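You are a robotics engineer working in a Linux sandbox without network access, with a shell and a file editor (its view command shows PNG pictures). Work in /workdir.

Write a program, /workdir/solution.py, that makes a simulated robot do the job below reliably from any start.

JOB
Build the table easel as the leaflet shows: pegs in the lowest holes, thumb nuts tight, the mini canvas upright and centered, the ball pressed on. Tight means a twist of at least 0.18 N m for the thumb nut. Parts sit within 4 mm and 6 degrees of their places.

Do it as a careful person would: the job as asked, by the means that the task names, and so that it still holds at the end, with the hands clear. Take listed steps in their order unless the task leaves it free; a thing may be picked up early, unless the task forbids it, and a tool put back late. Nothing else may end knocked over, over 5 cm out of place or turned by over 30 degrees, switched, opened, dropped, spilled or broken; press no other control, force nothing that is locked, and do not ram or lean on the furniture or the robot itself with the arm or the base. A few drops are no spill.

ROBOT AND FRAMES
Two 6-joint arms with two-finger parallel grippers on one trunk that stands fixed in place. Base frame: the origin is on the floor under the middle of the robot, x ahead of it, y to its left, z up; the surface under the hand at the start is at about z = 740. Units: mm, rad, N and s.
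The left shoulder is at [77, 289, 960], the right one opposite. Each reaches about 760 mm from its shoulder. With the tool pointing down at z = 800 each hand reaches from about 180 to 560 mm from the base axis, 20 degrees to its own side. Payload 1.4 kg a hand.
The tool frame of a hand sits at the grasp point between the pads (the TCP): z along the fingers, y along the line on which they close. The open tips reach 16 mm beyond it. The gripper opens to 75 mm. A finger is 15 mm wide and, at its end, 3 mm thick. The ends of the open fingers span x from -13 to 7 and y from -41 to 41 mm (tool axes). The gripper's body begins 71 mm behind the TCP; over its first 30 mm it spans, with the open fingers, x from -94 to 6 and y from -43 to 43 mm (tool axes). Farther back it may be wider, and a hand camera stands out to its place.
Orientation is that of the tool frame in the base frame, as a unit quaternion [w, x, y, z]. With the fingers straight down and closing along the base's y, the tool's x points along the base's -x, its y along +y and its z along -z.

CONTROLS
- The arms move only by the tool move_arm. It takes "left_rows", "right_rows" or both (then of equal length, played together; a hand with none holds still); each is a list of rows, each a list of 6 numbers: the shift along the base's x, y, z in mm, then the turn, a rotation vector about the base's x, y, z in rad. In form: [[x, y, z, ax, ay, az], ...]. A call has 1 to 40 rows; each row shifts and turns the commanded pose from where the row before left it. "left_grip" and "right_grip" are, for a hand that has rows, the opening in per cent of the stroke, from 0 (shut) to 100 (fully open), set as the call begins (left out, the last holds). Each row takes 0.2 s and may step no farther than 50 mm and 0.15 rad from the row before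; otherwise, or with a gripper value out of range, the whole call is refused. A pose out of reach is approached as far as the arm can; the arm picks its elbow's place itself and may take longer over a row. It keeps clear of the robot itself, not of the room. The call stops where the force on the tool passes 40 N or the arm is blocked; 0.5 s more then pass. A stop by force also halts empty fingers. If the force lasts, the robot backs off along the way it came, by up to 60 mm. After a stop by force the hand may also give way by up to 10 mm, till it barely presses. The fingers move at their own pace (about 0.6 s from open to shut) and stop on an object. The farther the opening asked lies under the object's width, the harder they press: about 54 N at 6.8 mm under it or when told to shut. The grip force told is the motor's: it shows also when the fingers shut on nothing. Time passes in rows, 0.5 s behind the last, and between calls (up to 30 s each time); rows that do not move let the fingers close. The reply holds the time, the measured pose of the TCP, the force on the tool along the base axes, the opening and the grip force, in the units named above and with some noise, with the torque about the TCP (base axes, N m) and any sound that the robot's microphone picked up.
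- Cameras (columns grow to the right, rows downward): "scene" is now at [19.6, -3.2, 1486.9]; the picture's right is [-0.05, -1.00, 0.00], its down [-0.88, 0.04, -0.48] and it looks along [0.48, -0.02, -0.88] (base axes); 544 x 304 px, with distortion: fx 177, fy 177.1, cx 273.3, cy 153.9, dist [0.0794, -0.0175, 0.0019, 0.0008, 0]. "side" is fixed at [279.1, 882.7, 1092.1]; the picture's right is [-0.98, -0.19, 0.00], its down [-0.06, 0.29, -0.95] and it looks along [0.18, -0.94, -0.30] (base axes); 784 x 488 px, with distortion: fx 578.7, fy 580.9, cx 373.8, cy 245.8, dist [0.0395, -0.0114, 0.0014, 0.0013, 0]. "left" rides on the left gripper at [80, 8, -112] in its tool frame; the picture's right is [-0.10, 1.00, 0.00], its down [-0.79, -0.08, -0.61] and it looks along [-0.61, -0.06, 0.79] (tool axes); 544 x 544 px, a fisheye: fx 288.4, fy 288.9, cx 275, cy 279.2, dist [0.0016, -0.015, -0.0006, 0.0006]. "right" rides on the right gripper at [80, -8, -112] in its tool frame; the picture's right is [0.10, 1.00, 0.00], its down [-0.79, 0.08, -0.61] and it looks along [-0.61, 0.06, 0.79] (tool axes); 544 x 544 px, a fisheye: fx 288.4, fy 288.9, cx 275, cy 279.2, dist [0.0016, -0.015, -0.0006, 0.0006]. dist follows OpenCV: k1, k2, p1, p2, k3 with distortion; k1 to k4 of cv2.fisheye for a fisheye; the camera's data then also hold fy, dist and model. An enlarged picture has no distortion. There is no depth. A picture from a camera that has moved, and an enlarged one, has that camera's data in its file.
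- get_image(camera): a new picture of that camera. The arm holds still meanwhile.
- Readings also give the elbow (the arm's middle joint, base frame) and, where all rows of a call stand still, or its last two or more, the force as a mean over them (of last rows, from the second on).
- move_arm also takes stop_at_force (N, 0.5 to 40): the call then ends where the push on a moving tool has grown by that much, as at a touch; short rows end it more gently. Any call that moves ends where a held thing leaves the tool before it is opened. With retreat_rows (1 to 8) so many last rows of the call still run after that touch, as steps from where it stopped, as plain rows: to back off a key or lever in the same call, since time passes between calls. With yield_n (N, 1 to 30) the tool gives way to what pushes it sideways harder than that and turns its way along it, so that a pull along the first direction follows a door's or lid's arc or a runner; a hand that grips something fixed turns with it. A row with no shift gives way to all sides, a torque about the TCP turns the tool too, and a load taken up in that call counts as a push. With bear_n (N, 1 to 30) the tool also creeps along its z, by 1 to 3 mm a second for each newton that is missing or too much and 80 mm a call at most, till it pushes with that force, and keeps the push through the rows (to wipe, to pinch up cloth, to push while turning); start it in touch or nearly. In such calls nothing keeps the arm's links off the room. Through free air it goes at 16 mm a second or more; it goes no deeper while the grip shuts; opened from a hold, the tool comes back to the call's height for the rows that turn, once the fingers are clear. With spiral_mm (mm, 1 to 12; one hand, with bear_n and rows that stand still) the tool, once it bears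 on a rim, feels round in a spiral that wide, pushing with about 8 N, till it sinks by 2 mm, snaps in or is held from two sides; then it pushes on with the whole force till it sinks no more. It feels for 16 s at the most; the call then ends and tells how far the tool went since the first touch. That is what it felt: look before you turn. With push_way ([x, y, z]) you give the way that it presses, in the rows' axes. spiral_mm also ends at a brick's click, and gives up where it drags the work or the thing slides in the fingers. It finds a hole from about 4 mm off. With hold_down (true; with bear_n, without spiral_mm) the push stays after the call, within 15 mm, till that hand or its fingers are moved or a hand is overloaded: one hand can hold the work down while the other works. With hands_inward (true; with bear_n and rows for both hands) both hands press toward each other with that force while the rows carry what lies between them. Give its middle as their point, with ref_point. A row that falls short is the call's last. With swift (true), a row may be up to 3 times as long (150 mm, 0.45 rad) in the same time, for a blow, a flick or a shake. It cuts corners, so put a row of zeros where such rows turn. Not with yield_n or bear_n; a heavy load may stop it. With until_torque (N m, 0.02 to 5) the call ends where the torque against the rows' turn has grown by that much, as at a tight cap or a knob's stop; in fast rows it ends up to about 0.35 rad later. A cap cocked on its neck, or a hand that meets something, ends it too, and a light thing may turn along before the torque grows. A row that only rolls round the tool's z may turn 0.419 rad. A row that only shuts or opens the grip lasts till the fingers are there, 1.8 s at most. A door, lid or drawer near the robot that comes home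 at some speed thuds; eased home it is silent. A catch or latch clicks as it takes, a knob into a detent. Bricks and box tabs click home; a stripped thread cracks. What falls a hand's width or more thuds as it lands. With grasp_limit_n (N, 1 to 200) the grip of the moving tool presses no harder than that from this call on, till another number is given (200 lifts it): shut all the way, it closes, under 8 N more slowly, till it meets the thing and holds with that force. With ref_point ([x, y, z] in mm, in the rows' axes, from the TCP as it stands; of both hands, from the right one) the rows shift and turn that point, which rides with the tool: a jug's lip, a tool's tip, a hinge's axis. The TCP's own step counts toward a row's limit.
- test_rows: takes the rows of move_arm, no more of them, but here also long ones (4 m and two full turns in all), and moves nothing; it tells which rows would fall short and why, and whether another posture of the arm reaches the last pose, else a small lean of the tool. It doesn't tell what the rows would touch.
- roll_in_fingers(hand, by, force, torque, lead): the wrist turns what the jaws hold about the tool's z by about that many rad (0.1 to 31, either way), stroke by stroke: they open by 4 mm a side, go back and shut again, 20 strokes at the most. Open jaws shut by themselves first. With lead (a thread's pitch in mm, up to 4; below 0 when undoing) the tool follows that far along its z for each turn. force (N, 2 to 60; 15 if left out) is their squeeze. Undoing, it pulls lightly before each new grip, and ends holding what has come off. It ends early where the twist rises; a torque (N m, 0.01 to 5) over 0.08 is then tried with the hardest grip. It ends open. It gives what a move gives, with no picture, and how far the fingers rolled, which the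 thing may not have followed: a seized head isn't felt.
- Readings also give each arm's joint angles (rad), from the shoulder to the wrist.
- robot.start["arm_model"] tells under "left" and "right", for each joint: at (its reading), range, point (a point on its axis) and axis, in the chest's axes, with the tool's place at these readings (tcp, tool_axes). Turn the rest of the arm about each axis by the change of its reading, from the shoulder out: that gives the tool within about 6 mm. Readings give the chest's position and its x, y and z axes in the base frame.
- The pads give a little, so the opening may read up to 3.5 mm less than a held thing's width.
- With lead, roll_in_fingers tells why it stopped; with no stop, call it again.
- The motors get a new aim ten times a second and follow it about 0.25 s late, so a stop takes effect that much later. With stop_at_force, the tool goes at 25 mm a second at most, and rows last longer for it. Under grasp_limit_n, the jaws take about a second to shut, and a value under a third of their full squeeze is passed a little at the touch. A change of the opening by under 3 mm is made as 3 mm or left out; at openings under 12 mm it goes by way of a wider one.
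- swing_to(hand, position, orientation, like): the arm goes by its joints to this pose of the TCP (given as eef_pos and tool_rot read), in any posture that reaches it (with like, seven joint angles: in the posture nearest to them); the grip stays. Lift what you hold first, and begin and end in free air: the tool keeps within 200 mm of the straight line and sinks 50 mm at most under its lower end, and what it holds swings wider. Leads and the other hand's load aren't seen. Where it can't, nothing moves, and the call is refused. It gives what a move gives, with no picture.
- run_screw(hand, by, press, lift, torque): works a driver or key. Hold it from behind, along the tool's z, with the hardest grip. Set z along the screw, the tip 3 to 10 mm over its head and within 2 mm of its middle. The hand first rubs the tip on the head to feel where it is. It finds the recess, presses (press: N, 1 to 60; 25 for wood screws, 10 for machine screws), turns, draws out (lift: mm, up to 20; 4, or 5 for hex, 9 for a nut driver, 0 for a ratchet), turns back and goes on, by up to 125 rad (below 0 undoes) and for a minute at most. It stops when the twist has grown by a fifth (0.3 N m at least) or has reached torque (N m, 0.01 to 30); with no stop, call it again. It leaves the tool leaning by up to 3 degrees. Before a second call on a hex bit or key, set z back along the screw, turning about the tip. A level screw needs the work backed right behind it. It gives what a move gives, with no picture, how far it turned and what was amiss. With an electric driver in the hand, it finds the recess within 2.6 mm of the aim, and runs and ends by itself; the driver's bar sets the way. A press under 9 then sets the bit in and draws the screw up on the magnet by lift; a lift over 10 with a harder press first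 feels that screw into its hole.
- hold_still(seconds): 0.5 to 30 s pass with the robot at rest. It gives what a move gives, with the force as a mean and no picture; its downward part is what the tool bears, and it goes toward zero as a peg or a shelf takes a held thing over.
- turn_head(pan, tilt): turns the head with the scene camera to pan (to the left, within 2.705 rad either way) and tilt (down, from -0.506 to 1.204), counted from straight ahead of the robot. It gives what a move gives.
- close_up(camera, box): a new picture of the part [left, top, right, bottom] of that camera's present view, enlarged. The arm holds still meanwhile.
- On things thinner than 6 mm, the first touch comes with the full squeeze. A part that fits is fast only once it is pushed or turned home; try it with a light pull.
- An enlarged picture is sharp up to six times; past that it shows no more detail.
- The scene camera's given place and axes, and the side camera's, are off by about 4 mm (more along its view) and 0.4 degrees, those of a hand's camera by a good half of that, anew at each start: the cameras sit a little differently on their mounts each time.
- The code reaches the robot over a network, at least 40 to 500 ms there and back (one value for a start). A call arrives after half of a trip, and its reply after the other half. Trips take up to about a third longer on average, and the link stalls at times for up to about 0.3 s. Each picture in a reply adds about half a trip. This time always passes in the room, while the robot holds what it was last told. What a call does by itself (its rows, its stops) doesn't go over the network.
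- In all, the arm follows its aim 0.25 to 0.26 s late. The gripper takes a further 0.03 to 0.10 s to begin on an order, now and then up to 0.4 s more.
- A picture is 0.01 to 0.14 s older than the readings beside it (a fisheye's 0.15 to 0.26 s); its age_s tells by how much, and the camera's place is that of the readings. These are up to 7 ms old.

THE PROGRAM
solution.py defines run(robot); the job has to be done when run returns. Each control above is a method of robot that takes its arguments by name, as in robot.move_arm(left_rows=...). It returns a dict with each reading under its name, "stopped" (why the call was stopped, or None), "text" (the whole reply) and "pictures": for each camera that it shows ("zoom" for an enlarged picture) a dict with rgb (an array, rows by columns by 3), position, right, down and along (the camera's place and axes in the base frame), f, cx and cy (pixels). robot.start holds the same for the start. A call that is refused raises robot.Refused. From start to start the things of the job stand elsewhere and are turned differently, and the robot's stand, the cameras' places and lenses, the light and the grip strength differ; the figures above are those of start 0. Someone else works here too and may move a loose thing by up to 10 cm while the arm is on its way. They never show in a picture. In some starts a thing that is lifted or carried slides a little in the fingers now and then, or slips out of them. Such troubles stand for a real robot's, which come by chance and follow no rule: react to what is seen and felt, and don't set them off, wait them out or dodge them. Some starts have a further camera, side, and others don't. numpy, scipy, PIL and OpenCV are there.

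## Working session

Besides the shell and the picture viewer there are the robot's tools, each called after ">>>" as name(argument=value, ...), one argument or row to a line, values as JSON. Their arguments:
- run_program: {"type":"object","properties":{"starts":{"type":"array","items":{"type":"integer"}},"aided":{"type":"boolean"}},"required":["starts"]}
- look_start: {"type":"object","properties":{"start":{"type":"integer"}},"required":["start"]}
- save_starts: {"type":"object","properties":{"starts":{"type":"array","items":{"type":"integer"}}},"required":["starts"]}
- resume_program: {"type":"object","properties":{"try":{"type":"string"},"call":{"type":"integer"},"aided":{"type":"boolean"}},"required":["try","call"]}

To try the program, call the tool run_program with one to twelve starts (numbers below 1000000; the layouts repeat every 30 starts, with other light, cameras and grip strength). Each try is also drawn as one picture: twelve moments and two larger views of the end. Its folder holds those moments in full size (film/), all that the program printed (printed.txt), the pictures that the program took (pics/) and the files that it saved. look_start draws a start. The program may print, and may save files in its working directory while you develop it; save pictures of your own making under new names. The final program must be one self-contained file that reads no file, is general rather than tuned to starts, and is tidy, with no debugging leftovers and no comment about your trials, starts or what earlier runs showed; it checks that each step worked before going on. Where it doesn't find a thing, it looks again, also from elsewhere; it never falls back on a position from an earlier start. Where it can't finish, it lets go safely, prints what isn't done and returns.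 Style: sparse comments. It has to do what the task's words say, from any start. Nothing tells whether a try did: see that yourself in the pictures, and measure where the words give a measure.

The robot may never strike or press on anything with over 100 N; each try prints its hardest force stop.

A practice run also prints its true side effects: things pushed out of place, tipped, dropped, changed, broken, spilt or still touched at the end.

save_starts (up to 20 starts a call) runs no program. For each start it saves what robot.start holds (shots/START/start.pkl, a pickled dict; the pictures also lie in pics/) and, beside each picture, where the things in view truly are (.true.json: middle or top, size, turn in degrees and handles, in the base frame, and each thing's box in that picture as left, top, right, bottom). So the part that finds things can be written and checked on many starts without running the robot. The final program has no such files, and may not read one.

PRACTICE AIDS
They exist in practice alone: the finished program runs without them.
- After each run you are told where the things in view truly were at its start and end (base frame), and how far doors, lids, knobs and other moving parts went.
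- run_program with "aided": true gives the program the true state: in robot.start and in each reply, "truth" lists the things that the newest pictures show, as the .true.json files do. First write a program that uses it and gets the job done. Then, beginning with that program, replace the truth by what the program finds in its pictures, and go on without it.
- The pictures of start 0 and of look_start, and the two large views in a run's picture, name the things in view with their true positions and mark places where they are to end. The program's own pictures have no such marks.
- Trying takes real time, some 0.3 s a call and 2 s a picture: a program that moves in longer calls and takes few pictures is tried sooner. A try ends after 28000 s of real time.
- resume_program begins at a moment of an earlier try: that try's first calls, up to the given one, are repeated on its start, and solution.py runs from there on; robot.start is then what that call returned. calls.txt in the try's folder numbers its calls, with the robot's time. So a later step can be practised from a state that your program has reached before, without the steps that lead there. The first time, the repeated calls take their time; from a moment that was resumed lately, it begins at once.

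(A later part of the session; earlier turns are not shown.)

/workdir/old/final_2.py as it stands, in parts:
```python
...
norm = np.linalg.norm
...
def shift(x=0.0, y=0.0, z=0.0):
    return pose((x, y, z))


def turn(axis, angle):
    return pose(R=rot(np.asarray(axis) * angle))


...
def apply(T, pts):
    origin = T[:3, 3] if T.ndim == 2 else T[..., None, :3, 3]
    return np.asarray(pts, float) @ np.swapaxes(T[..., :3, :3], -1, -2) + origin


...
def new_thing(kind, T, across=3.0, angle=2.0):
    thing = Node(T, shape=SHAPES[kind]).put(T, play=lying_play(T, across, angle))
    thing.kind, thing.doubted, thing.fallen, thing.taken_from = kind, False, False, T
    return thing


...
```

```bash
cd /workdir && sed -n 1,125p src/i_grips.py
```

```text
# ---------------------------------------------------------------- where parts are held and where they go

PAD = 8.0
ALL_ROUND = [rot(EZ * a) @ EY for a in np.arange(12) * math.pi / 12]

# Pad point, closing direction, width and dislike, all in the part's own axes.
GRIPS = {
    "base": [(apply(BEAM, (x, 0, -9)), BEAM[:3, 1], 34, abs(x) / 30) for x in (-35, 0, 35)]
    + [((k * 94, 15, 13), EX, 22, 4) for k in (-1, 1)] + [((0, 68.5, 12), EY, 22, 4)],
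    "upright": [((0, 0, z), y, 16, (z - 72) / 60) for z in (72, 95, 125) for y in (EX, EY)],
    "peg": [((0, 0, z), y, w, dislike) for z, w, dislike in ((3, 14, 0), (6.5, 14, 0), (24, 5.5, 3.5))
            for y in ALL_ROUND[::2]] + [((0, 0, 19), EZ, 38, 3)],
    "ledge": [((x, 0, 12), EY, 56, (x / 36) ** 2) for x in (-90, -44, 0, 44, 90)]
    + [((x, 15, 10), EZ, 20, 2) for x in (-40, 0, 40)],
    "rail": [((x, 0, 8), y, w, abs(x) / 30) for x in (-55, -25, 0, 25, 55) for y, w in ((EY, 29), (EZ, 16))],
    "nut": [((0, 0, z), y, 26, (11 - z) / 2) for z in (7, 11) for y in ALL_ROUND] + [((0, 0, 7), EZ, 14, 2)],
    "mast": [((0, 0, z), y, w, abs(z - 128) / 60) for z in (128, 185, 210) for y, w in ((EX, 22), (EY, 12))],
    "canvas": [((x, 0, 133), EY, 18, abs(x) / 35) for x in (-80, -55, -33, 0, 33, 55, 80)],
    "clamp": [((0, y, 19), EX, 50, (y / 24) ** 2) for y in (-23, -12, 0, 12, 23)]
    + [((x, 0, 19), EY, 58, 1 + abs(x) / 18) for x in (-18, 0, 18)] + [((0, -12, 17), EZ, 20, 2)],
    "ball": [((0, 0, 11), y, 26, 0) for y in ALL_ROUND],
}
# A canvas that lies on its face is taken by a bar of its frame.
BAR_GRIPS = [(np.array((0, 7, 75)) + k * out * y, y, 33, 0) for y, out in ((EX, 83.5), (EZ, 58.5)) for k in (-1, 1)]


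def clears_table(T):
    behind_tips = HAND_POINTS[:, 2] < -12
    return table_gaps(HAND_POINTS[behind_tips], HAND_RADII[behind_tips], T) > 3


def grips_for(thing, rough):
    """Tool poses in the part's axes as the fingers come in and once they are shut, with widths and dislikes."""
    T = thing.world()
    down, found = -T[2, :3], []
    skews, pitches = [(0, 0)], np.arange(-8, 9) * 7.5
    grips = BAR_GRIPS if thing.kind == "canvas" and down[1] < -0.7 else GRIPS[thing.kind]
    if rough and grips is not BAR_GRIPS:
        pitches = np.r_[pitches, np.outer((-1, 1), (41, 47.5, 50, 52, 55)).ravel()]
        skews += [(k * a, 0) for k in (-1, 1) for a in (12, 24, 32, 40, 47)[:5 if thing.kind == "canvas" else 2]]
        skews += [(0, k * 22) for k in (-1, 1) if thing.kind != "canvas"]
    steepest = np.clip(min(abs(down @ y) for _, y, _, _ in grips) + 0.05, 0.3, 0.76)
    for point, y, width, dislike in grips:
        if abs(down @ y) > steepest:
            continue
        z = unit(down - (down @ y) * np.asarray(y))
        for pitch in pitches * DEG:
            for k in (-1, 1):
                shut = frame(point, rot(np.asarray(y) * pitch) @ z, k * np.asarray(y))
                for lean, twist in skews:
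                    if thing.kind == "peg" and (twist if width == 14 else lean):
                        continue
                    skew = pose(R=rot(np.cross(y, z) * lean * DEG) @ rot(z * twist * DEG))
                    coming = shift(*point) @ skew @ inv(shift(*point)) @ shut
                    found.append((coming, shut, width, dislike + abs(pitch) + (abs(lean) + abs(twist)) / 5))
    if not found:
        raise Trouble(f"the {thing.kind} lies so that it can't be taken")
    coming, shut, width, dislike = (np.array(v) for v in zip(*found))
    tips = [(x, y, PAD) for x in (-6, 6) for y in (-1, 1)] * np.c_[np.ones(len(width)), width / 2 + 6,
                                                                   np.ones(len(width))][:, None]
    lowest = apply(T @ coming, tips)[..., 2].min(1) - TABLE
    back = np.maximum(0, 2 - lowest) / np.maximum(-(T @ coming)[:, 2, 2], 0.1)
    for G in (coming, shut):
        G[:, :3, 3] -= G[:, :3, 2] * (PAD + back[:, None])
    ok = (back < 9) & clears_table(T @ coming)
    return coming[ok], shut[ok], width[ok], (dislike + back / 4)[ok]


# How far beside its mouth a part still goes in, and how far it may stand out once it is home.
CAPTURE = dict(upright=1.7, peg=1.3, ledge=2, rail=1.1, nut=1, mast=2.5, canvas=1.6, clamp=2, ball=1.2)
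HIGHEST = dict(upright=1.6, peg=1.9, ledge=2, rail=1.6, nut=2.5, mast=2, canvas=2.2, clamp=2.5, ball=2.5)


class Seat:
    """A part's place on the easel: its equivalent poses in the beam's axes, and the straight way in.

    mouths are the distances from the seat at which its leading point (beam axes, when seated) enters something;
    play is how loosely it sits, about that point; tell is how far from there a camera best sees whether it is home.
    """

    def __init__(self, kind, T, turns, lead, mouths, play, travel=None, out=EZ, side=0):
        self.kind, self.lead, self.mouths, self.play = kind, np.array(lead, float), mouths, play
        self.travel, self.out, self.side, self.capture = travel or mouths[0], out, side, CAPTURE[kind]
        self.span, self.tell = 110 if kind in ("ledge", "rail", "canvas") else 0, 230 if kind == "mast" else 10
        self.details = (-SOCKET_X, SOCKET_X) if kind == "rail" else ()
        self.poses = np.array([T @ turn(EZ, 2 * math.pi * i / turns) for i in range(turns)])
        stops = np.linspace(0, self.travel + 8, max(4, int(self.travel / 22) + 1))
        self.ways = np.stack([moved(self.poses, out * s) for s in stops], 1)

    def runs(self, shut, width):
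        """The different runs of the tool (beam axes) for these grips, a grip of each, and the run by grip and pose."""
        grip, way = np.indices((len(shut), len(self.poses))).reshape(2, -1)
        first, which = distinct(np.c_[(self.poses[way] @ shut[grip]).reshape(-1, 16), width[grip]])
        return self.ways[way[first]] @ shut[grip[first], None], grip[first], which.reshape(len(shut), -1)


def easel_seats():
    hole, shoulder, stud, dowel = (z - SOCKET_DEPTH for z in (42, 148.4, 176, 256))
    ledge, rail_top, foot = hole + 7, shoulder + 16, -SOCKET_DEPTH
    sides = list(enumerate((-SOCKET_X, SOCKET_X)))
    return ([Seat("upright", shift(x, 0, foot), 2, (x, 0, foot), [SOCKET_DEPTH], (0.15, 0.15, 0.4, 0.7, 0.7, 1), side=i)
             for i, x in sides]
            + [Seat("peg", shift(x, -21.2, hole) @ turn(EX, -math.pi / 2), 36, (x, 16.8, hole), [24.8],
                    (0.3, 0.3, 1.5, 1.5, 1.5, 0), out=-EY, side=i) for i, x in sides]
            + [Seat("ledge", shift(0, -LEDGE_HOLES, ledge), 1, (0, 0, ledge), [shoulder - ledge],
                    (0.7, 0.7, 0.7, 2.5, 0.4, 0.5), stud - ledge),
               Seat("rail", shift(0, 0, shoulder), 2, (0, 0, shoulder), [stud - shoulder],
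                    (1.2, 1.5, 0.4, 1, 0.3, 0.7))]
            + [Seat("nut", shift(x, 0, rail_top), 24, (x, 0, rail_top), [stud - rail_top],
                    (1, 1.5, 1.5, 1, 1, 0), side=i) for i, x in sides]
            + [Seat("mast", shift(0, 0, foot), 2, (0, 0, foot), [z - foot for z in (rail_top, ledge + 20, 0)],
                    (0.2, 0.2, 0.5, 0.6, 0.5, 0.8)),
               Seat("canvas", shift(0, -25.7, ledge + 12), 1, (0, -25.7, ledge + 12), [8], (2, 1.5, 0.6, 2, 0.3, 0.7)),
               Seat("clamp", shift(0, -CLAMP_HOLE, ledge + 155), 1, (0, 0, ledge + 162), [dowel - 8.5 - ledge - 162, 7],
                    (1.5, 2, 1.5, 2, 1, 2), dowel - ledge - 155),
               Seat("ball", shift(0, 0, dowel - 8.5), 24, (0, 0, dowel - 8.5), [8.5], (1.5, 2, 1.5, 0, 0, 0))])


SEATS = easel_seats()
```

```bash
cd /workdir && sed -n 1,75p src/e_parts.py && grep -n "raise Trouble\|except Trouble\|except (" src/*.py
```

```text
# ---------------------------------------------------------------- the kit and the gripper

TABLE = 740.0
BEAM = shift(0, -22.67, 45) @ turn(EX, -10 * DEG)
SOCKET_X, SOCKET_DEPTH = 65.0, 24.0
LEDGE_HOLES, CLAMP_HOLE = 13.7, 13.0
BALL_RINGS = (-50.3, -25, 0, 30, 60, 88)


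def eased_box(xs, ys, zs, c=0.8):
    corners = np.array([(x, y, z) for x in xs for y in ys for z in zs], float)
    return [p - np.sign(p - corners.mean(0)) * c * (1 - e) for p in corners for e in np.eye(3)]


def kit_shapes():
    base = Shape(WOOD).box((-105, 105), (-17, 17), (-30, 0), T=BEAM).slot(11.25, 6.25, BEAM)
    base.solid(eased_box((-83.3, 83.3), (57.7, 79.4), (5.5, 18.5)), smooth=0.5)
    ledge = Shape(WOOD).box((-110, 110), (-0.8, 28), (0, 20)).box((-110, 110), (-28, -0.8), (0, 12))
    ledge.box((-110, 110), (-28, -22), (12, 19.6)).slot(11.9, 6.85, shift(0, LEDGE_HOLES, 20))
    rail = Shape(WOOD).box((-85, 85), (-14.5, 14.5), (0, 16)).slot(11.85, 6.7, shift(0, 0, 16))
    clamp = Shape(WOOD).box((-25, 25), (-29, 29), (7, 27)).slot(11.7, 6.6, shift(0, CLAMP_HOLE, 27))
    clamp.slot(11.7, 6.6, shift(0, CLAMP_HOLE, 7) @ turn(EX, math.pi))
    upright = Shape(WOOD).bar([(6.5, 6.5, 0), (8, 8, 3.1), (8, 8, 145), (6.8, 6.8, 148.4)], smooth=0.8)
    upright.lathe([(2.8, 148.4), (2.8, 176)], n=12, tint=STEEL)
    holder = Shape(BLUE).box((-110, 110), (-10, 10), (0, 6), seen=False)
    for k in (-1, 1):
        base.solid(eased_box((k * 83.3, k * 105), (-87.4, 87.4), (3.8, 20.6)), smooth=0.5)
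        base.slot(8.25, 8.25, BEAM @ shift(k * SOCKET_X))
        ledge.slot(8.8, 8.8, shift(k * SOCKET_X, LEDGE_HOLES, 20))
        rail.slot(3.7, 3.7, shift(k * SOCKET_X, 0, 16))
        clamp.box((-25, 25), (k * 23.2, k * 29), (0, 7))
        holder.box((-110, 110), (k * 10, k * 35), (0, 30))
        for z in (42, 62, 82):
            upright.bore(3, shift(0, k * 8, z) @ turn(EX, -k * math.pi / 2))
    mast = Shape(BROWN).bar([(8.1, 3.5, 0), (11, 6, 7), (11, 6, 245.8), (9.4, 4.4, 247.5)], smooth=0.8)
    mast.lathe([(3.9, 247.5), (3.9, 256)], n=16)
    peg = Shape(RED).lathe([(7, 0), (7, 13.2)]).lathe([(2.75, 13.2), (2.75, 35), (1.7, 38)], n=16)
    nut = Shape(BRASS).lathe([(12.7, 4.2), (12.7, 13.3), (12, 14)], n=24, smooth=0.8)
    nut.lathe([(7.7, 0), (7.7, 4.2)]).bore(3.2, shift(0, 0, 14))
    ball = Shape(RED).lathe([(13 * math.cos(a), 10 + 13 * math.sin(a)) for a in np.radians(BALL_RINGS)], n=24)
    ball.bore(4, turn(EX, math.pi))
    canvas = Shape(WHITE).box((-100, 100), (-8.9, 8.9), (0, 150)).box((-68.5, 68.5), (9, 9.05), (31.5, 118.5))
    for k, tint in ((-1, BLUE), (1, WOOD)):
        canvas.box((-100, 100), (k * 8.9, k * 9), (0, 150), tint=tint, seen=False)
        canvas.seam((-100, -6, 75 + k * 75), (100, -6, 75 + k * 75), k * EZ)
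        canvas.seam((k * 100, -6, 0), (k * 100, -6, 150), k * EX)
        for z in (33, 117):
            canvas.seam((k * 100, -6, z), (k * 100, 8.9, z), k * EX)
    stretcher = Shape(WOOD).box((-100, 100), (-9, -6), (0, 150))
    for k in (-1, 1):
        stretcher.box((k * 67, k * 100), (-6, 9), (0, 150)).box((-67, 67), (-6, 9), (75 + k * 42, 75 + k * 75))
    block = Shape(BLUE).box((-40, 40), (-20, 20), (0, 30))
    shapes = dict(base=base, upright=upright, peg=peg, ledge=ledge, rail=rail, nut=nut, mast=mast, canvas=canvas,
                  clamp=clamp, ball=ball, holder=holder, block=block, stretcher=stretcher)
    return {name: s.done() for name, s in shapes.items()}


def finger_shape(gap, sides=(-1, 1), end=3):
    sections = [(15.95, -6, 0.3, 3.3), (-8.9, -25.4, 0.4, 7.55), (-41.5, -57.6, 3.4, 21.3), (-57, -98, 3.4, 24)]
    s = Shape(BLACK)
    for k in sides:
        for i in range(end):
            s.solid([(x, k * (gap / 2 + y), z) for z, rear, inner, outer in sections[i:i + 2]
                     for x in (rear, 5.7) for y in (inner, outer)], smooth=-1, seen=i < 2)
    return s.done()


def hand_cloud():
    """Balls that cover the gripper: centres, their shift per mm of opening, and radii."""
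    body = Shape(BLACK).box((-90, 2), (-40, 40), (-83, -62)).box((-87, -77), (-7, 7), (-105, -83))
    body.lathe([(25, -185), (25, -83)], T=shift(-44)).box((-20, 80), (-5, 5), (-123, -121))
    body.box((79, 95), (-14, 14), (-126, -108))
    pieces = [(body.done().cloud(14), 0, 7)]
src/i_grips.py:59:        raise Trouble(f"the {thing.kind} lies so that it can't be taken")
src/j_bench.py:51:                    raise Trouble(f"the {arm.hand} arm was stopped: {arm.stopped}")
src/j_bench.py:53:        raise Trouble(f"no free way for the {arm.hand} arm")
src/j_bench.py:130:            raise Trouble(f"the {arm.hand} hand's camera doesn't find the parts where the head saw them")
src/j_survey.py:53:        raise Trouble("the base or the canvas holder can't be found")
src/j_survey.py:97:            raise Trouble("the base has been moved")
src/j_survey.py:224:            raise Trouble(f"no camera gets a view of the {thing.kind}")
src/j_survey.py:278:                raise Trouble(f"the {thing.kind} isn't where it was")
src/j_survey.py:296:                raise Trouble("the ball isn't where it was")
src/k_handle.py:100:            raise Trouble(f"there is no room to put the {thing.kind} down")
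src/k_handle.py:124:            raise Trouble(f"the {thing.kind} isn't where it was")
src/k_handle.py:128:            raise Trouble(f"the {thing.kind} lies the other way round")
src/k_handle.py:134:            raise Trouble(f"the {thing.kind} has slipped from the fingers")
src/k_handle.py:153:            raise Trouble(f"the {arm.held.kind} isn't in the fingers as it should be")
src/k_handle.py:183:            raise Trouble(f"the fingers don't get down to the {thing.kind}")
src/k_handle.py:199:            raise Trouble(f"the fingers missed the {thing.kind}")
src/k_handle.py:264:        raise Trouble("the canvas holder isn't back in its place")
src/k_handle.py:315:            raise Trouble(f"the {thing.kind} can't be dragged")
src/l_mate.py:163:            raise Trouble(f"the {seat.kind} has slipped")
src/l_mate.py:166:            raise Trouble(f"the {seat.kind} can't be made out at the easel")
src/l_mate.py:234:                    raise Trouble(f"the {seat.kind} sticks on its way")
src/l_mate.py:243:        raise Trouble(f"the {seat.kind} doesn't go in")
src/l_mate.py:257:                raise Trouble(f"the {seat.kind} sticks on its way")
src/l_mate.py:271:            raise Trouble(f"the {thing.kind} isn't to be seen in its place")
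src/l_mate.py:346:                raise Trouble(f"the {seat.kind} can't be found")
src/l_mate.py:373:        raise Trouble(f"no grip gets the {seat.kind} to its place")
src/l_nut.py:37:            raise Trouble(f"no hand can work the {seat.kind}")
src/l_nut.py:81:                raise Trouble("the fingers lost the nut")
src/l_nut.py:94:        raise Trouble("the nut doesn't get tight")
src/l_nut.py:115:        raise Trouble("the ball doesn't snap on")
src/m_site.py:95:            raise Trouble(f"the {thing.kind} can't be moved")
src/m_site.py:122:                raise Trouble("there is no place to build the easel")
src/m_site.py:156:        raise Trouble("the base can't be brought to its place")
src/n_build.py:35:                raise Trouble(f"the {thing.kind} is held badly")
src/n_build.py:73:            raise Trouble(f"the {seat.kind} can't be taken hold of again")
src/n_build.py:137:        raise Trouble(f"the {seat.kind} doesn't sit in its place")
src/n_build.py:141:            raise Trouble(f"the {seat.kind} can't be made out in its place")
src/n_build.py:193:            except (Trouble, ValueError, self.robot.Refused) as trouble:
```

```bash
cd /workdir && cat src/l_nut.py
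```

```text
# ---------------------------------------------------------------- the thumb nuts and the ball

NOTCH = 7.5 * DEG
KNOB_PITCHES = np.arange(-6, 7) * NOTCH
KNOB_GRIPS = np.array([frame((0, 0, 13), rot(EY * a) @ -EZ, EY) @ shift(z=-PAD) for a in KNOB_PITCHES])
KNOB_GAP, TWIST = 37.0, 0.28


class Fastener(Fitter):
    def knob_frame(self, seat):
        return pose(self.seated[seat].world()[:3, 3], self.beam()[:3, :3])

    def stroke_plan(self, seat, wanted):
        """The arm, the grip and the angle of the longest stroke round a knob's axis, up to the notches wanted."""
        grips = np.array([turn(EZ, -a * NOTCH) for a in range(48)]) @ KNOB_GRIPS[:, None]
        T = self.knob_frame(seat) @ grips
        runs = np.stack([T, T @ shift(z=-30)], 2)
        bodies = [t for t in self.things if t is not self.seated[seat]] + self.fixtures
        plans = []
        for arm in self.arms:
            q, room = arm.joints(runs)
            ok = (room > (0.12, 0.05)).all(-1) & (np.abs(q - np.roll(q, 1, 1)).max((2, 3)) < 0.35)
            ok[ok] = self.room_cost(arm, runs[ok], np.full(ok.sum(), KNOB_GAP + 3), bodies) < 3
            notches = np.cumprod([np.roll(ok, -k, 1) for k in range(wanted + 1)], 0).sum(0) - 1
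            merit = notches - 2 * np.abs(KNOB_PITCHES + 2 * NOTCH)[:, None] + np.clip(room[..., 0], 0, 0.5)
            best = np.unravel_index(merit.argmax(), merit.shape)
            plans.append((merit[best], arm, grips[best], notches[best] * NOTCH))
        return max(plans, key=lambda p: p[0])[1:]

    def straddle(self, seat, wanted):
        """Sets open fingers round a knob that has been put on."""
        arm, grip, span = self.stroke_plan(seat, wanted)
        log("STROKE", arm.hand, span / DEG)
        if span < min(2, wanted - 1) * NOTCH:
            raise Trouble(f"no hand can work the {seat.kind}")
        self.park(self.other(arm))
        self.go(arm, arm.joints(self.knob_frame(seat) @ grip @ shift(z=-30))[0], KNOB_GAP + 3)
        for back in (12, 0):
            self.find_seated(arm, seat)
            arm.slide(self.knob_frame(seat) @ grip @ shift(z=-back), 6, trust=0.4)
        return arm, grip, span

    def wind(self, arm, seat, grip, angle, pace=NOTCH, **options):
        """Swings the hand round the stud to that angle from the start of its stroke."""
        W = self.knob_frame(seat) @ shift(z=-1)
        now = 1.5 - wrap(yaw_of(inv(W) @ arm.T @ inv(grip)) + 1.5)
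        angles = np.linspace(now, angle, int(abs(angle - now) / pace) + 2)[1:]
        return arm.trace([W @ turn(EZ, -a) @ grip for a in angles], 1, 3, **options)

    def nudge_rail(self, arm, seat, grip, span):
        """Slackens the nut and pushes the rail forward on its stud with one finger, lest the mast lean back."""
        across = max(np.arange(0, span + 0.01, NOTCH), key=lambda a: abs((turn(EZ, -a) @ grip)[1, 1]))
        low = shift(z=-11) @ turn(EZ, -across) @ grip
        gap = 44 + 40 * abs(low[0, 1])
        fingers = apply(low, finger_shape(gap, end=1).cloud(3))
        free = np.abs(fingers[fingers[:, 2] < 1, 1]).min() - 14.5
        log("  NUDGE", across / DEG, gap, free)
        if free > 3:
            self.wind(arm, seat, grip, min(span, 75 * DEG))
            self.wind(arm, seat, grip, 0, gap=0, trust=0)
            self.wind(arm, seat, grip, across, gap=gap, trust=0.3)
            for forward, up in ((0, 0), (free + 6, 0), (0, 0), (0, 11)):
                arm.slide(self.knob_frame(seat) @ shift(0, -forward, up) @ low, 3, trust=0)
                log("  nudged", apply(inv(self.knob_frame(seat) @ shift(*low[:3, 3])), arm.T[:3, 3]), arm.force)
            self.wind(arm, seat, grip, 0, gap=KNOB_GAP)

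    def tighten(self, seat):
        """Runs the nut down in long strokes, then makes it tight in a slow one that stops at the twist."""
        arm, grip, span = self.straddle(seat, 21)
        turned, unseen, snug, nudged = 0.0, 0.0, False, False
        while turned < 60:
            angle, pace, stop = (min(span, 26 * DEG), 1.5 * DEG, TWIST) if snug else (span, NOTCH, TWIST / 2)
            reply = self.wind(arm, seat, grip, angle, pace, gap=0, trust=0, until_torque=stop)
            twist = np.dot(reply[arm.hand + "_wrist_torque"], self.beam()[:3, 2])
            met, gripped = "torque" in (arm.stopped or ""), 21 < arm.gap < 28
            log("  stroke", snug, met, round(twist, 2), arm.gap, arm.force)
            if not gripped or arm.stopped and not met:
                self.seated[seat].doubted = True
                raise Trouble("the fingers lost the nut")
            tight, snug = snug and (met or twist > TWIST + 0.04), met or twist > 0.2
            self.wind(arm, seat, grip, 0, gap=KNOB_GAP, trust=0.3)
            turned, unseen = turned + angle, unseen + angle
            if unseen > 7 or snug:
                unseen = 0.0
                self.find_seated(arm, seat, RIVALS[:3] if tight else ())
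                if tight and self.height(seat) < 2.2:
                    self.fastened.add(seat)
                    return self.withdraw(arm)
            if snug and not nudged and self.height(seat) < 2.2:
                snug, nudged = False, True
                self.nudge_rail(arm, seat, grip, span)
        raise Trouble("the nut doesn't get tight")

    def press(self, seat):
        """Pushes the ball till it snaps on, keeping the hand on the mast's line as the arm bends."""
        arm = self.straddle(seat, 1)[0]
        for most in (18, 26, 33):
            arm.set_gap(0)
            T, way, depth, snapped = arm.T, self.way_out(seat), 0, False
            while 21 < arm.gap < 28 and depth < 50 and not (snapped or arm.stopped or arm.force @ way > most):
                depth += 2
                snapped = "snap" in arm.trace([moved(T, -way * depth)], trust=0.8, pushing=way)["text"]
                log("  press", depth, arm.force, snapped)
            if not arm.stopped:
                arm.trace(line(moved(T, -way * depth), moved(T, -way), 5), trust=0)
            arm.set_gap(KNOB_GAP)
            if snapped:
                self.fastened.add(seat)
                return self.withdraw(arm)
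            self.find_seated(arm, seat)
            arm.slide(T, 3, trust=1)
        self.seated[seat].doubted = True
        raise Trouble("the ball doesn't snap on")

    def straighten(self, seat):
        """Draws the frame forward by the ball, held lightly, and eases it back, so that it sags less in its sockets."""
        arm = self.straddle(seat, 1)[0]
        way, back = self.way_out(seat), self.beam()[:3, 1]
        lean = apply(self.guide(seat), seat.lead) - apply(self.beam(), seat.lead)
        upright = moved(arm.T, (lean @ way) * way - lean)
        log("  LEAN", self.beam()[:3, :3].T @ lean)
        try:
            arm.play([STILL] * 8, 0, grasp_limit_n=6)
            for forward in (15, 3):
                arm.slide(moved(upright, -forward * back), 2, trust=0)
                log("  drawn", self.beam()[:3, :3].T @ (arm.T - upright)[:3, 3], arm.gap, arm.force)
        finally:
            arm.set_gap(KNOB_GAP, grasp_limit_n=200)
        self.withdraw(arm)
```

```bash
cd /workdir && sed -n '/^class Arm/,$p' src/g_arm.py | sed -n 1,200p; sed -n 112,200p src/k_handle.py; grep -n "thud\|sound\|left the" src/*.py; grep -h -i -o ".\{60\}thud.\{60\}" runs/08*/log.txt runs/07[7-9]*/log.txt 2>/dev/null | head -5
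```

```text
class Arm:
    """Moves one arm in true coordinates; its error model is learnt from what its camera sees."""

    def __init__(self, robot, hand):
        self.robot, self.hand = robot, hand
        self.slack, self.q_read = 0.0, np.delete(robot.start[hand + "_joint angles"], 2)
        self.tool, self.held = Node(np.eye(4)), None
        self.fingers, self.body = Node(np.eye(4), self.tool), Node(np.eye(4), self.tool, HAND_BODY)
        self.forget()
        self.take(robot.start)
        self.aim, self.aim_votes = self.read, 5
        self.full_view = View(robot.start["pictures"][hand])
        self.lens = Node(inv(self.read) @ self.full_view.T, self.tool, play=[2, 2, 3.3, 0.25, 0.25, 0.25])
        self.full_view.node = self.lens

    def forget(self):
        self.x, self.cov, self.sightings = np.zeros(24), np.eye(24), []
        self.foot, self.tip, self.offset, self.sag = self._unpack(self.x)
        self.bias, self.bias_at = np.zeros(6), np.zeros(6)
        self._locate()

    def _unpack(self, x):
        p, root = ERROR_MEAN + ERROR_SPREAD * x, shift(60, 300 * SIDE[self.hand], 960)
        return root @ pose(p[:3], rot(p[3:6])) @ inv(root), pose(p[6:9], rot(p[9:12])), p[12:18], p[18:]

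    def model(self, q_read, x):
        foot, tip, offset, sag = self._unpack(x)
        return foot @ chain(self.hand, q_read + offset + sag * weight_torques(self.hand, q_read))[2] @ tip

    def slopes(self, q_read):
        T = self.model(q_read, self.x)
        return np.stack([gap_between(T, self.model(q_read, self.x + 1e-3 * e)) * 1e3 for e in np.eye(24)], -1)

    def links(self, q):
        P, A, T = chain(self.hand, q)
        return apply(self.foot, P), A @ self.foot[:3, :3].T, self.foot @ T @ self.tip

    def joints(self, T):
        """True joint angles for true tool poses, and the room left to the limits."""
        return joints_for(self.hand, inv(self.foot) @ T @ inv(self.tip), self.offset, LEAST_BEND)

    def _bias(self, q):
        return self.bias * math.exp(-((q - self.bias_at) ** 2).sum() / 0.5)

    def _locate(self):
        self.q = self.q_read + self.offset + self.sag * weight_torques(self.hand, self.q_read)
        self.q[0] += self.slack
        self.T = stepped(self.links(self.q)[2], self._bias(self.q))
        self.tool.put(self.T)

    def take(self, reply):
        self.read = from_reading(reply[self.hand + "_eef_pos"], reply[self.hand + "_tool_rot"])
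        q, told = joints_for(self.hand, self.read)[0], np.delete(reply[self.hand + "_joint angles"], 2)
        q = q if np.abs(q - told).max() < 0.2 else told
        self.slack = float(np.clip(self.slack - (q[0] - self.q_read[0]), -BACKLASH, BACKLASH))
        self.q_read = q
        self._locate()
        self.gap = reply[self.hand + "_finger_gap"]
        self.stopped = reply["stopped"] or ("out of reach" if "out of reach" in reply["text"] else None)
        self.force = np.array(reply.get(self.hand + "_mean force", reply[self.hand + "_wrist_force"]))
        self.fingers.shape = finger_shape(self.gap)
        return reply

    def snap(self, points=None):
        """A picture from the hand, enlarged around the given points; the tool is left loose for fitting."""
        box = points is not None and self.full_view.box_around(apply(inv(self.lens.world()), points))
        if box:
            view = View(self.robot.close_up(camera=self.hand, box=box)["pictures"]["zoom"])
        else:
            view = View(self.robot.get_image(camera=self.hand)["pictures"][self.hand])
        view.node = self.lens
        self.loosen()
        return view

    def loosen(self):
        J, own = self.slopes(self._q_taut()), np.kron(np.eye(2), self.T[:3, :3].T)
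        self.tool.put(self.T, play=own @ np.linalg.cholesky(J @ self.cov @ J.T + 2 * SCATTER))

    def _q_taut(self):
        return self.q_read + self.slack * np.eye(6)[0]

    def learn(self, fit, lasting=True):
        """Takes over the tool pose found by a fit, and refines the error model with it."""
        T, tool = self.tool.world(), self.tool
        if lasting:
            inverse = np.linalg.inv(fit.own_cov(tool))
            spread = np.linalg.inv(inverse - 0.98 * np.eye(6))
            play = np.kron(np.eye(2), tool.T[:3, :3]) @ tool.play
            weight = np.linalg.inv(np.linalg.cholesky(play @ spread @ play.T + SCATTER))
            self.sightings.append((self._q_taut(), stepped(tool.T, play @ spread @ inverse @ tool.x), weight))
            self._refit()
        self.bias = np.zeros(6)
        self._locate()
        self.bias, self.bias_at = gap_between(self.T, T), self.q
        self._locate()

    def _refit(self):
        q, seen, weight = (np.array(v) for v in zip(*self.sightings))
        for _ in range(3):
            r = (weight @ gap_between(self.model(q, self.x), seen)[..., None])[..., 0]
            trust = 1 / np.sqrt(1 + (r ** 2).sum(1) / 30)
            trust[-1] = max(trust[-1], len(q) < 4)
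            J, r = (weight @ self.slopes(q) * trust[:, None, None]).reshape(-1, 24), (r * trust[:, None]).ravel()
            self.cov = np.linalg.inv(J.T @ J + np.eye(24))
            self.x = self.x + self.cov @ (J.T @ r - self.x)
        self.foot, self.tip, self.offset, self.sag = self._unpack(self.x)

    def _rows(self, qs):
        q_read = qs - self.offset - self.sag * weight_torques(self.hand, qs - self.offset)
        slack, last = self.slack, self.q[0]
        for q, row in zip(qs, q_read):
            slack, last = float(np.clip(slack - 2 * (q[0] - last), -BACKLASH, BACKLASH)), q[0]
            row[0] -= slack
        poses = np.concatenate([self.aim[None], chain(self.hand, q_read)[2]])
        rows = []
        for d in gap_between(poses[:-1], poses[1:]):
            n = int(max(norm(d[:3]) / 45, norm(d[3:]) / 0.14)) + 1
            rows += [list(d / n)] * n
        return rows

    def play(self, rows, gap=None, trust=0.15, pushing=None, **options):
        """Runs rows and tracks where the command brings the arm to rest.

        trust is the weight of the last reading, which tells nothing along a direction of pushing.
        """
        if gap is not None:
            options[self.hand + "_grip"] = float(np.clip(gap / 0.75, 0, 100))
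        for i in range(0, len(rows), 40):
            reply = self.take(self.robot.move_arm(**{self.hand + "_rows": rows[i:i + 40]}, **options))
            if self.stopped or "bear_n" in options:
                self.lose_aim()
                return reply
            for row in rows[i:i + 40]:
                self.aim = stepped(self.aim, np.array(row))
        if trust and np.any(rows):
            self.aim_votes += 1
            d = gap_between(self.aim, self.read)
            if pushing is not None:
                d[:3] -= (d[:3] @ pushing) * pushing
            self.aim = stepped(self.aim, d * max(trust, 1 / self.aim_votes))
        return reply

    def lose_aim(self):
        self.aim, self.aim_votes = self.read, 0

    def follow(self, corners, gap=None):
        qs, last = [], self.q
        for q in corners:
            n = int(np.abs(q - last).max() / 0.07) + 2
            ease = np.linspace(0, 1, n + 1)[1:]
            qs += [last + (q - last) * (0.5 * t + 0.5 * t * t * (3 - 2 * t)) for t in ease] + [q]
            last = q
        return self.play(self._rows(np.array(qs)) + [STILL], gap)

    def trace(self, poses, rest=2, wait=0, **options):
        """Moves through true tool poses, with rows of standing still before and after."""
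        poses = np.array([stepped(P, -self._bias(q)) for P, q in zip(poses, self.joints(poses)[0])])
        q = self.joints(poses)[0]
        if "stop_at_force" in options:
            # The straighter the elbow, the larger the force that the joints' friction passes for.
            friction = 4 / math.sin((q[:, 2].min() - FORE_BEND) / 2)
            options["stop_at_force"] = max(options["stop_at_force"], friction)
        return self.play([STILL] * wait + self._rows(q) + [STILL] * rest, **options)

    def slide(self, T, step=12.0, rest=2, **options):
        d = gap_between(self.T, T)
        return self.trace(line(self.T, T, int(max(norm(d[:3]), 300 * norm(d[3:])) / step) + 1)[1:], rest, **options)

    def set_gap(self, gap, **options):
        return self.play([STILL] * 4, gap, **options)
                if best == len(rivals) - 1:
                    break
            arm.loosen()
            start = rivals[best] if rival is None else rival
            thing.put(start, play=lying_play(start, reach / 3, reach * 15 / thing.shape.radius + 1))
            self.fit([view], [thing], reach, 2)
            fit = self.fit([view], [thing], 4, 2)
            likeness.append(fit.likeness(thing) + 0.04 * (rival is T))
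        log("look", thing.kind, round(fit.quality(thing), 2), np.round(likeness, 2), thing.play @ thing.x / MM_DEG, arm.tool.play @ arm.tool.x / MM_DEG)
        if fit.quality(thing) < 0.55:
            show(fit, [view])
            thing.put(T).doubted, thing.fallen = True, thing.kind in self.dropped
            raise Trouble(f"the {thing.kind} isn't where it was")
        fit.keep(thing)
        arm.learn(fit)
        if best:
            raise Trouble(f"the {thing.kind} lies the other way round")

    def find_hold(self, arm):
        """Finds how the part sits in the fingers, and tells whether it could be made out."""
        thing, before, found = arm.held, arm.held.local(), []
        if arm.gap < 2:
            raise Trouble(f"the {thing.kind} has slipped from the fingers")
        if not holds(arm):
            return False
        view = arm.snap(apply(arm.T, (10, 0, 10) + min(thing.shape.radius + 25, 110) * OCTAHEDRON))
        arm.tool.loosen()
        for slip in (2, 7, 16):
            self.hold(arm, before, slip)
            self.fit([view], [thing], 3 * slip, 2)
            quality = self.fit([view], [thing], 3, 2).quality(thing)
            log("hold", thing.kind, round(quality, 2), thing.play @ thing.x / MM_DEG, arm.gap)
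            if quality > 0.53:
                found.append((quality - 0.005 * slip, thing.local()))
            if quality > 0.7:
                break
        thing.put(max(found, key=lambda f: f[0], default=(0, before))[1], arm.tool)
        return bool(found)

    def check_hold(self, arm):
        if not self.find_hold(arm):
            raise Trouble(f"the {arm.held.kind} isn't in the fingers as it should be")

    def hold(self, arm, seen, slip=2.0, lengthwise=0.0):
        """Hangs the held part on the tool near where it was seen: it may slide between the pads but hardly tip."""
        thing, pad = arm.held, shift(z=PAD)
        slid = gap_between(pad, seen @ thing.grip @ pad) * (1, 0, 1, 0, 1, 0)
        shut = thing.grip @ pad @ inv(stepped(pad, slid))
        play = np.kron(np.eye(2), shut[:3, :3]) * (slip, 0.4, slip, 1.2, 1.5 * slip, 1.2) * MM_DEG
        play = np.c_[play, lengthwise * np.eye(6)[0]]
        thing.put(inv(shut), arm.tool).loosen(play, apply(shut, (0, 0, PAD))).start_at(seen)

    def pick(self, thing, plan):
        def in_sight(T):
            return in_view(T @ arm.lens.T, middle(thing) + 10 * OCTAHEDRON, [PLATFORM], 0).all()

        arm = plan.arm
        if thing.kind == "peg" and abs((thing.world() @ plan.coming)[2, 1]) > 0.15:
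            # Leaning fingers come in narrow, or the lower one meets the table before the upper one is round the peg.
            plan.gap = plan.width + 10
        self.park(self.other(arm))
        self.failed_grips.append(thing.world() @ plan.coming)
        hovers = self.approach(thing.world() @ plan.coming, np.arange(HOVER, 180, 20))
        self.go(arm, arm.joints(next(filter(in_sight, hovers), hovers[0]))[0], plan.gap)
        self.look_at(arm, thing, 14, thing.kind in ("mast", "upright", "ledge", "clamp", "peg"))
        arm.slide(self.approach(thing.world() @ plan.coming)[1], trust=0.4)
        if in_sight(arm.T):
            self.look_at(arm, thing, 5)
        arm.slide(thing.world() @ plan.coming, 6, stop_at_force=14)
        log("at grip", gap_between(thing.world() @ plan.coming, arm.T) / MM_DEG, arm.stopped, arm.force)
        if norm(gap_between(thing.world() @ plan.coming, arm.T)[:3]) > 7:
            raise Trouble(f"the fingers don't get down to the {thing.kind}")
        thing.taken_from = thing.world()
        if self.racked(thing):
            self.unrack(thing, plan)
        else:
            self.close_on(thing, plan)
            arm.slide(moved(arm.T, (42 if thing.kind == "canvas" else 22) * EZ), 8)
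        if self.find_hold(arm):
            self.failed_grips.pop()

    def close_on(self, thing, plan):
        arm = plan.arm
        arm.set_gap(0)
        log("shut", arm.gap, plan.width, arm.force)
        if abs(arm.gap + 1 - plan.width) > 3.5:
            arm.set_gap(plan.gap)
            raise Trouble(f"the fingers missed the {thing.kind}")
        arm.held, thing.grip, thing.width = thing.put(inv(plan.shut), arm.tool), plan.shut, plan.width
```

```bash
cd /workdir && cat > ends.py <<'E'
"""ends.py file : offsets of the parts from their seats, in the beam's axes, from pasted 'truly at the end' lines."""
import re, sys, numpy as np, importlib.util
spec = importlib.util.spec_from_file_location('sol', 'old/final_2.py'); S = importlib.util.module_from_spec(spec); spec.loader.exec_module(S)
names = dict(upright='easel upright', peg='ledge peg', ledge='canvas ledge', rail='cross rail', nut='thumb nut', mast='easel mast', canvas='mini canvas', clamp='canvas clamp', ball='mast ball')
for l in open(sys.argv[1]):
    if not l.strip(): continue
    tag, rest = l.split(':', 1)
    items = [(n.strip(), np.array(eval(p)), float(a)) for n, p, a in re.findall(r'([a-z ]+) (\[[^\]]*\]) (-?[\d.]+)', rest)]
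    b = next(i for i in items if i[0] == 'easel base')
    ups = [i[1] for i in items if i[0] == 'easel upright']
    yaw = np.radians(b[2])
    W = S.shift(b[1][0], b[1][1], 740) @ S.turn(S.EZ, yaw) @ S.BEAM
    out, worst = [], 0
    for s in S.SEATS:
        sh = S.new_thing(s.kind, np.eye(4)).shape
        v = S.apply(W @ s.poses[0], sh.verts)
        mid = S.apply(W @ s.poses[0], [(sh.low + sh.high) / 2])[0]
        got = min((i[1] for i in items if i[0] == names[s.kind]), key=lambda p: np.linalg.norm(p - mid))
        d = W[:3, :3].T @ (got - mid)
        out.append(f'{s.kind[:4]} {np.linalg.norm(d):.1f}({d[0]:.0f},{d[1]:.0f},{d[2]:.0f})'); worst = max(worst, np.linalg.norm(d))
    print(tag, f'worst {worst:.1f} |', ' '.join(out))
E
cat > tmp/e089.txt <<'E'
1020: easel base [366,30,764] 88; easel upright [380,95,848] 86; ledge peg [387,-36,803] 95; easel upright [375,-35,848] 86; ledge peg [392,94,803] 98; canvas ledge [396,29,821] 88; cross rail [366,30,916] -92; easel mast [370,30,887] 88; mini canvas [393,27,898] 88; canvas clamp [368,29,976] 88; thumb nut [360,-35,931] 0; thumb nut [365,95,931] 0; mast ball [347,31,1015] 0
1021: easel base [416,-101,764] 89; easel upright [429,-36,848] 88; ledge peg [437,-166,803] 93; easel upright [426,-166,848] 88; ledge peg [441,-36,803] 84; canvas ledge [446,-101,821] 89; cross rail [415,-100,916] 89; easel mast [419,-101,887] 89; mini canvas [442,-100,898] 89; canvas clamp [416,-100,976] 89; thumb nut [411,-165,931] 0; thumb nut [414,-36,931] 0; mast ball [395,-100,1015] 0
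1022: easel base [390,94,764] -177; easel upright [454,108,848] 2; ledge peg [323,113,803] 0; easel upright [324,101,848] 2; ledge peg [453,121,803] 0; canvas ledge [389,124,821] -177; cross rail [389,92,916] 4; easel mast [389,97,887] 3; mini canvas [388,120,898] -177; canvas clamp [389,94,976] -177; thumb nut [455,93,931] 0; thumb nut [325,86,931] 0; mast ball [391,73,1015] 0
1023: easel base [335,-7,764] 178; easel upright [270,7,848] -4; ledge peg [271,19,803] 0; easel upright [401,2,848] -4; ledge peg [402,14,803] 0; canvas ledge [337,23,821] 178; cross rail [336,-7,916] 178; easel mast [335,-3,887] -2; mini canvas [337,20,898] 177; canvas clamp [335,-6,976] 178; thumb nut [400,-13,931] 0; thumb nut [270,-8,931] 0; mast ball [334,-26,1015] 0
1024: easel base [407,29,764] 164; easel upright [473,22,848] -17; ledge peg [477,34,803] 0; easel upright [348,57,848] -17; ledge peg [351,68,803] 0; canvas ledge [416,58,821] 164; cross rail [408,28,916] -16; easel mast [409,32,887] -16; mini canvas [416,55,898] 164; canvas clamp [409,28,976] 164; thumb nut [469,8,931] 0; thumb nut [344,43,931] 0; mast ball [403,9,1015] 0
1025: easel base [369,42,764] 89; easel upright [382,107,848] 87; ledge peg [391,-24,803] 0; easel upright [379,-23,848] 87; ledge peg [394,107,803] 0; canvas ledge [400,42,821] 89; cross rail [368,42,916] 88; easel mast [373,42,887] 88; mini canvas [396,41,898] 89; canvas clamp [370,42,976] 88; thumb nut [367,107,931] 0; thumb nut [364,-23,931] 0; mast ball [349,43,1015] 0
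1026: easel base [481,104,764] 43; easel upright [441,52,848] 41; ledge peg [545,132,803] 0; easel upright [537,140,848] 41; ledge peg [450,43,803] 0; canvas ledge [502,82,821] 43; cross rail [481,106,916] 43; easel mast [484,102,887] 43; mini canvas [500,85,898] 43; canvas clamp [482,106,976] 43; thumb nut [431,63,931] 0; thumb nut [527,151,931] 0; mast ball [468,120,1015] 0
1027: easel base [338,121,764] -180; easel upright [403,133,848] -1; ledge peg [403,145,803] 0; easel upright [273,132,848] 0; ledge peg [273,144,803] 0; canvas ledge [338,151,821] -180; cross rail [338,121,916] 1; easel mast [339,125,887] 1; mini canvas [339,149,898] 180; canvas clamp [339,122,976] -180; thumb nut [403,118,931] 0; thumb nut [274,117,931] 0; mast ball [340,102,1015] 0
1028: easel base [331,25,764] 165; easel upright [397,19,848] -17; ledge peg [400,31,803] 0; easel upright [272,53,848] -17; ledge peg [275,65,803] 0; canvas ledge [340,54,821] 165; cross rail [331,25,916] -15; easel mast [332,29,887] -15; mini canvas [339,51,898] 165; canvas clamp [331,26,976] 165; thumb nut [268,39,931] 0; thumb nut [393,5,931] 0; mast ball [326,6,1015] 0
1029: easel base [406,203,764] 105; easel upright [400,268,848] 103; ledge peg [445,145,803] 0; easel upright [433,143,848] 104; ledge peg [412,271,803] 0; canvas ledge [435,210,821] 105; cross rail [404,203,916] 106; easel mast [409,204,887] 106; mini canvas [432,210,898] 105; canvas clamp [405,203,976] 105; thumb nut [385,264,931] 0; thumb nut [419,139,931] 0; mast ball [386,198,1015] 0
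E
python ends.py tmp/e089.txt
```

```text
1020 worst 3.1 | upri 0.5(0,0,0) upri 0.5(0,-0,-0) peg 1.6(-0,-2,-0) peg 2.0(-0,-2,-0) ledg 0.9(0,0,-1) rail 0.7(0,-0,1) nut 1.2(-0,1,1) nut 0.9(-0,0,1) mast 0.8(0,1,-0) canv 3.1(-2,2,-1) clam 2.0(-1,0,-2) ball 1.7(0,1,-1)
1021 worst 3.4 | upri 0.5(0,0,0) upri 0.4(0,-0,-0) peg 0.6(0,-0,-0) peg 2.2(0,-2,-0) ledg 1.0(1,0,-1) rail 1.4(1,1,1) nut 1.6(1,1,1) nut 0.9(-0,0,1) mast 1.7(0,2,-0) canv 3.4(1,3,-1) clam 2.8(1,2,-1) ball 3.3(1,3,-1)
1022 worst 3.2 | upri 1.0(0,1,0) upri 1.2(1,1,0) peg 2.1(1,-2,-0) peg 1.2(1,-1,-0) ledg 1.0(-1,0,-1) rail 2.1(1,1,1) nut 1.7(0,1,1) nut 1.9(0,1,1) mast 1.8(1,2,-0) canv 3.1(1,3,-1) clam 2.8(1,2,-1) ball 3.2(0,3,-1)
1023 worst 2.5 | upri 0.7(-1,0,0) upri 0.5(0,-0,-0) peg 2.0(-1,-2,-0) peg 2.0(-0,-2,-0) ledg 1.3(-1,0,-1) rail 1.2(-1,-0,1) nut 1.2(-0,1,1) nut 0.9(-0,0,1) mast 0.8(0,1,-0) canv 2.5(-1,2,-1) clam 2.0(0,1,-2) ball 1.7(0,1,-1)
1024 worst 3.7 | upri 0.4(-0,0,-0) upri 1.1(-1,1,0) peg 2.6(-1,-2,-1) peg 0.6(-0,-0,-0) ledg 1.1(-1,-0,-1) rail 1.4(-1,0,1) nut 0.9(-0,0,1) nut 1.4(-1,1,1) mast 1.7(-1,1,-0) canv 2.5(-1,1,-2) clam 3.7(-2,3,-1) ball 3.1(-2,2,-1)
1025 worst 2.4 | upri 0.5(0,0,0) upri 0.4(0,-0,-0) peg 1.6(-1,-1,-0) peg 2.2(0,-2,-0) ledg 1.4(1,-1,-1) rail 0.9(-0,1,1) nut 1.3(-0,1,1) nut 0.9(-0,0,1) mast 0.7(0,1,-0) canv 2.4(-1,2,-1) clam 2.0(0,1,-2) ball 2.4(1,2,-1)
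1026 worst 3.8 | upri 0.9(0,1,0) upri 0.6(1,-0,-0) peg 1.9(1,-2,-0) peg 1.7(1,-1,-0) ledg 1.0(0,-0,-1) rail 1.9(1,1,1) nut 1.5(0,1,1) nut 1.1(1,-0,1) mast 1.4(1,1,-0) canv 2.6(1,2,-1) clam 3.8(2,3,-1) ball 3.1(1,3,-1)
1027 worst 2.6 | upri 0.4(-0,-0,-0) upri 0.6(0,1,0) peg 2.3(-0,-2,-1) peg 1.3(-0,-1,-0) ledg 0.9(0,0,-1) rail 0.7(-0,-0,1) nut 0.8(0,-0,1) nut 1.7(-1,1,1) mast 1.2(-1,1,-0) canv 2.1(-1,1,-2) clam 2.3(-1,1,-2) ball 2.6(-2,1,-1)
1028 worst 2.5 | upri 0.4(-0,0,0) upri 0.8(-1,-0,-0) peg 1.9(-0,-2,-0) peg 2.5(-1,-2,-1) ledg 1.5(-1,-0,-1) rail 0.7(0,-0,1) nut 0.9(-0,0,1) nut 1.0(-1,-0,1) mast 0.6(0,1,-0) canv 2.4(-1,2,-2) clam 2.0(0,1,-2) ball 2.1(-0,2,-1)
1029 worst 3.4 | upri 1.0(0,1,0) upri 0.8(-1,1,0) peg 1.5(-1,-1,-0) peg 1.9(-1,-2,-0) ledg 1.2(-1,0,-1) rail 1.8(1,1,1) nut 1.4(-0,1,1) nut 1.9(-1,1,1) mast 1.5(0,2,-0) canv 2.4(0,2,-1) clam 3.4(0,3,-1) ball 2.9(0,3,-1)
```

```bash
cd /workdir && sed -n 236,266p src/k_handle.py && grep -h "TROUBLE" runs/08[0-8]*/log.txt | sed 's/[-0-9.]\+/N/g' | cut -c1-170 | sort | uniq -c | sort -rn | head -20; grep -h -i "sound" runs/08*/log.txt | sed 's/[-0-9.]\+/N/g' | cut -c1-120 | sort | uniq -c | sort -rn | head; cat src/z*.py 2>/dev/null | head -5; cat build.sh; grep -n "persist" src/*.py *.py | head
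```

```text
            if holder.world()[:3, 0] @ home[:3, 0] < 0:
                holder.put(holder.world() @ turn(EZ, math.pi))
            d = gap_between(holder.world(), home)
            log("HOLDER", d / MM_DEG)
            if norm(d[:2]) < 22 and abs(d[5]) < 15 * DEG:
                return
            way = np.sign(d[:3] @ home[:3, 1]) * EY
            tips = np.array([frame(-41 * way + 14 * EZ, rot(np.cross(way, EZ) * a * DEG) @ -EZ, k * EX) @ shift(z=-16)
                             for a in (20, 30, 40, 48) for k in (-1, 1)])
            above = shift(*(40 * EZ - 15 * way))
            stops = (holder.world() @ above, *line(holder.world() @ shift(*-12 * way), home, 3))
            runs = np.stack([T @ tips for T in stops], 1)
            bodies = [t for t in self.things if t is not holder] + self.fixtures
            costs = [self.reach_cost(arm, runs) + self.room_cost(arm, runs, np.full(len(runs), 70), bodies)
                     + strain(hand_gaps(runs[:, 1], 70, [holder]), 14, 3) for arm in self.arms]
            a, g = np.unravel_index(np.argmin(costs), np.shape(costs))
            arm = self.arms[a]
            if costs[a][g] >= NEVER:
                break
            self.park(self.other(arm))
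            self.go(arm, arm.joints(runs[g, 0])[0], 70)
            self.look_at(arm, holder, 25)
            arm.slide(holder.world() @ shift(*-12 * way) @ tips[g], 8)
            arm.slide(home @ tips[g], 6, stop_at_force=18)
            holder.put(arm.T @ inv(tips[g]) @ shift(*-way * 2))
            holder.put(shift(*holder.T[:2, 3], TABLE) @ turn(EZ, yaw_of(holder.T)))
            arm.slide(holder.world() @ above @ tips[g], 8)
            self.look_at(arm, holder, 15)
        raise Trouble("the canvas holder isn't back in its place")

    def shoulders(self):
      2 TROUBLE the upright isn't where it was 
      2 TROUBLE the peg isn't where it was 
      1 TROUBLE the right hand's camera doesn't find the parts where the head saw them 
      1 TROUBLE the right arm was stopped: stopped in row N (right hand): the held thing left the tool; the commanded pose is now the measured one 
      1 TROUBLE the nut doesn't go in 
      1 TROUBLE the mast lies the other way round 
      1 TROUBLE the left arm was stopped: stopped in row N (left hand): the held thing left the tool; the commanded pose is now the measured one 
      1 TROUBLE the clamp isn't where it was 
      1 TROUBLE the canvas isn't where it was 
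      1 TROUBLE the base isn't where it was 
#!/bin/bash
# build.sh extra.py...  -> solution.py (dev build)
cd /workdir; cat src/[a-y]_*.py dev_head.py "$@" > solution.py; python -m py_compile solution.py && wc -l solution.py
src/n_build.py:186:    def persist(self, step, attempts):
src/n_build.py:203:                self.persist(step, attempts)
dev_head.py:39:    def persistent_id(self, o):
dev_head.py:52:        def persistent_load(self, p):
lib.py:3053:    def persist(self, step, attempts):
lib.py:3070:                self.persist(step, attempts)
off.py:9:        def persistent_load(self, p):
solution.py:3007:    def persist(self, step, attempts):
solution.py:3022:                self.persist(step, attempts)
t_rail.py:3:    def persistent_load(self, p):
```

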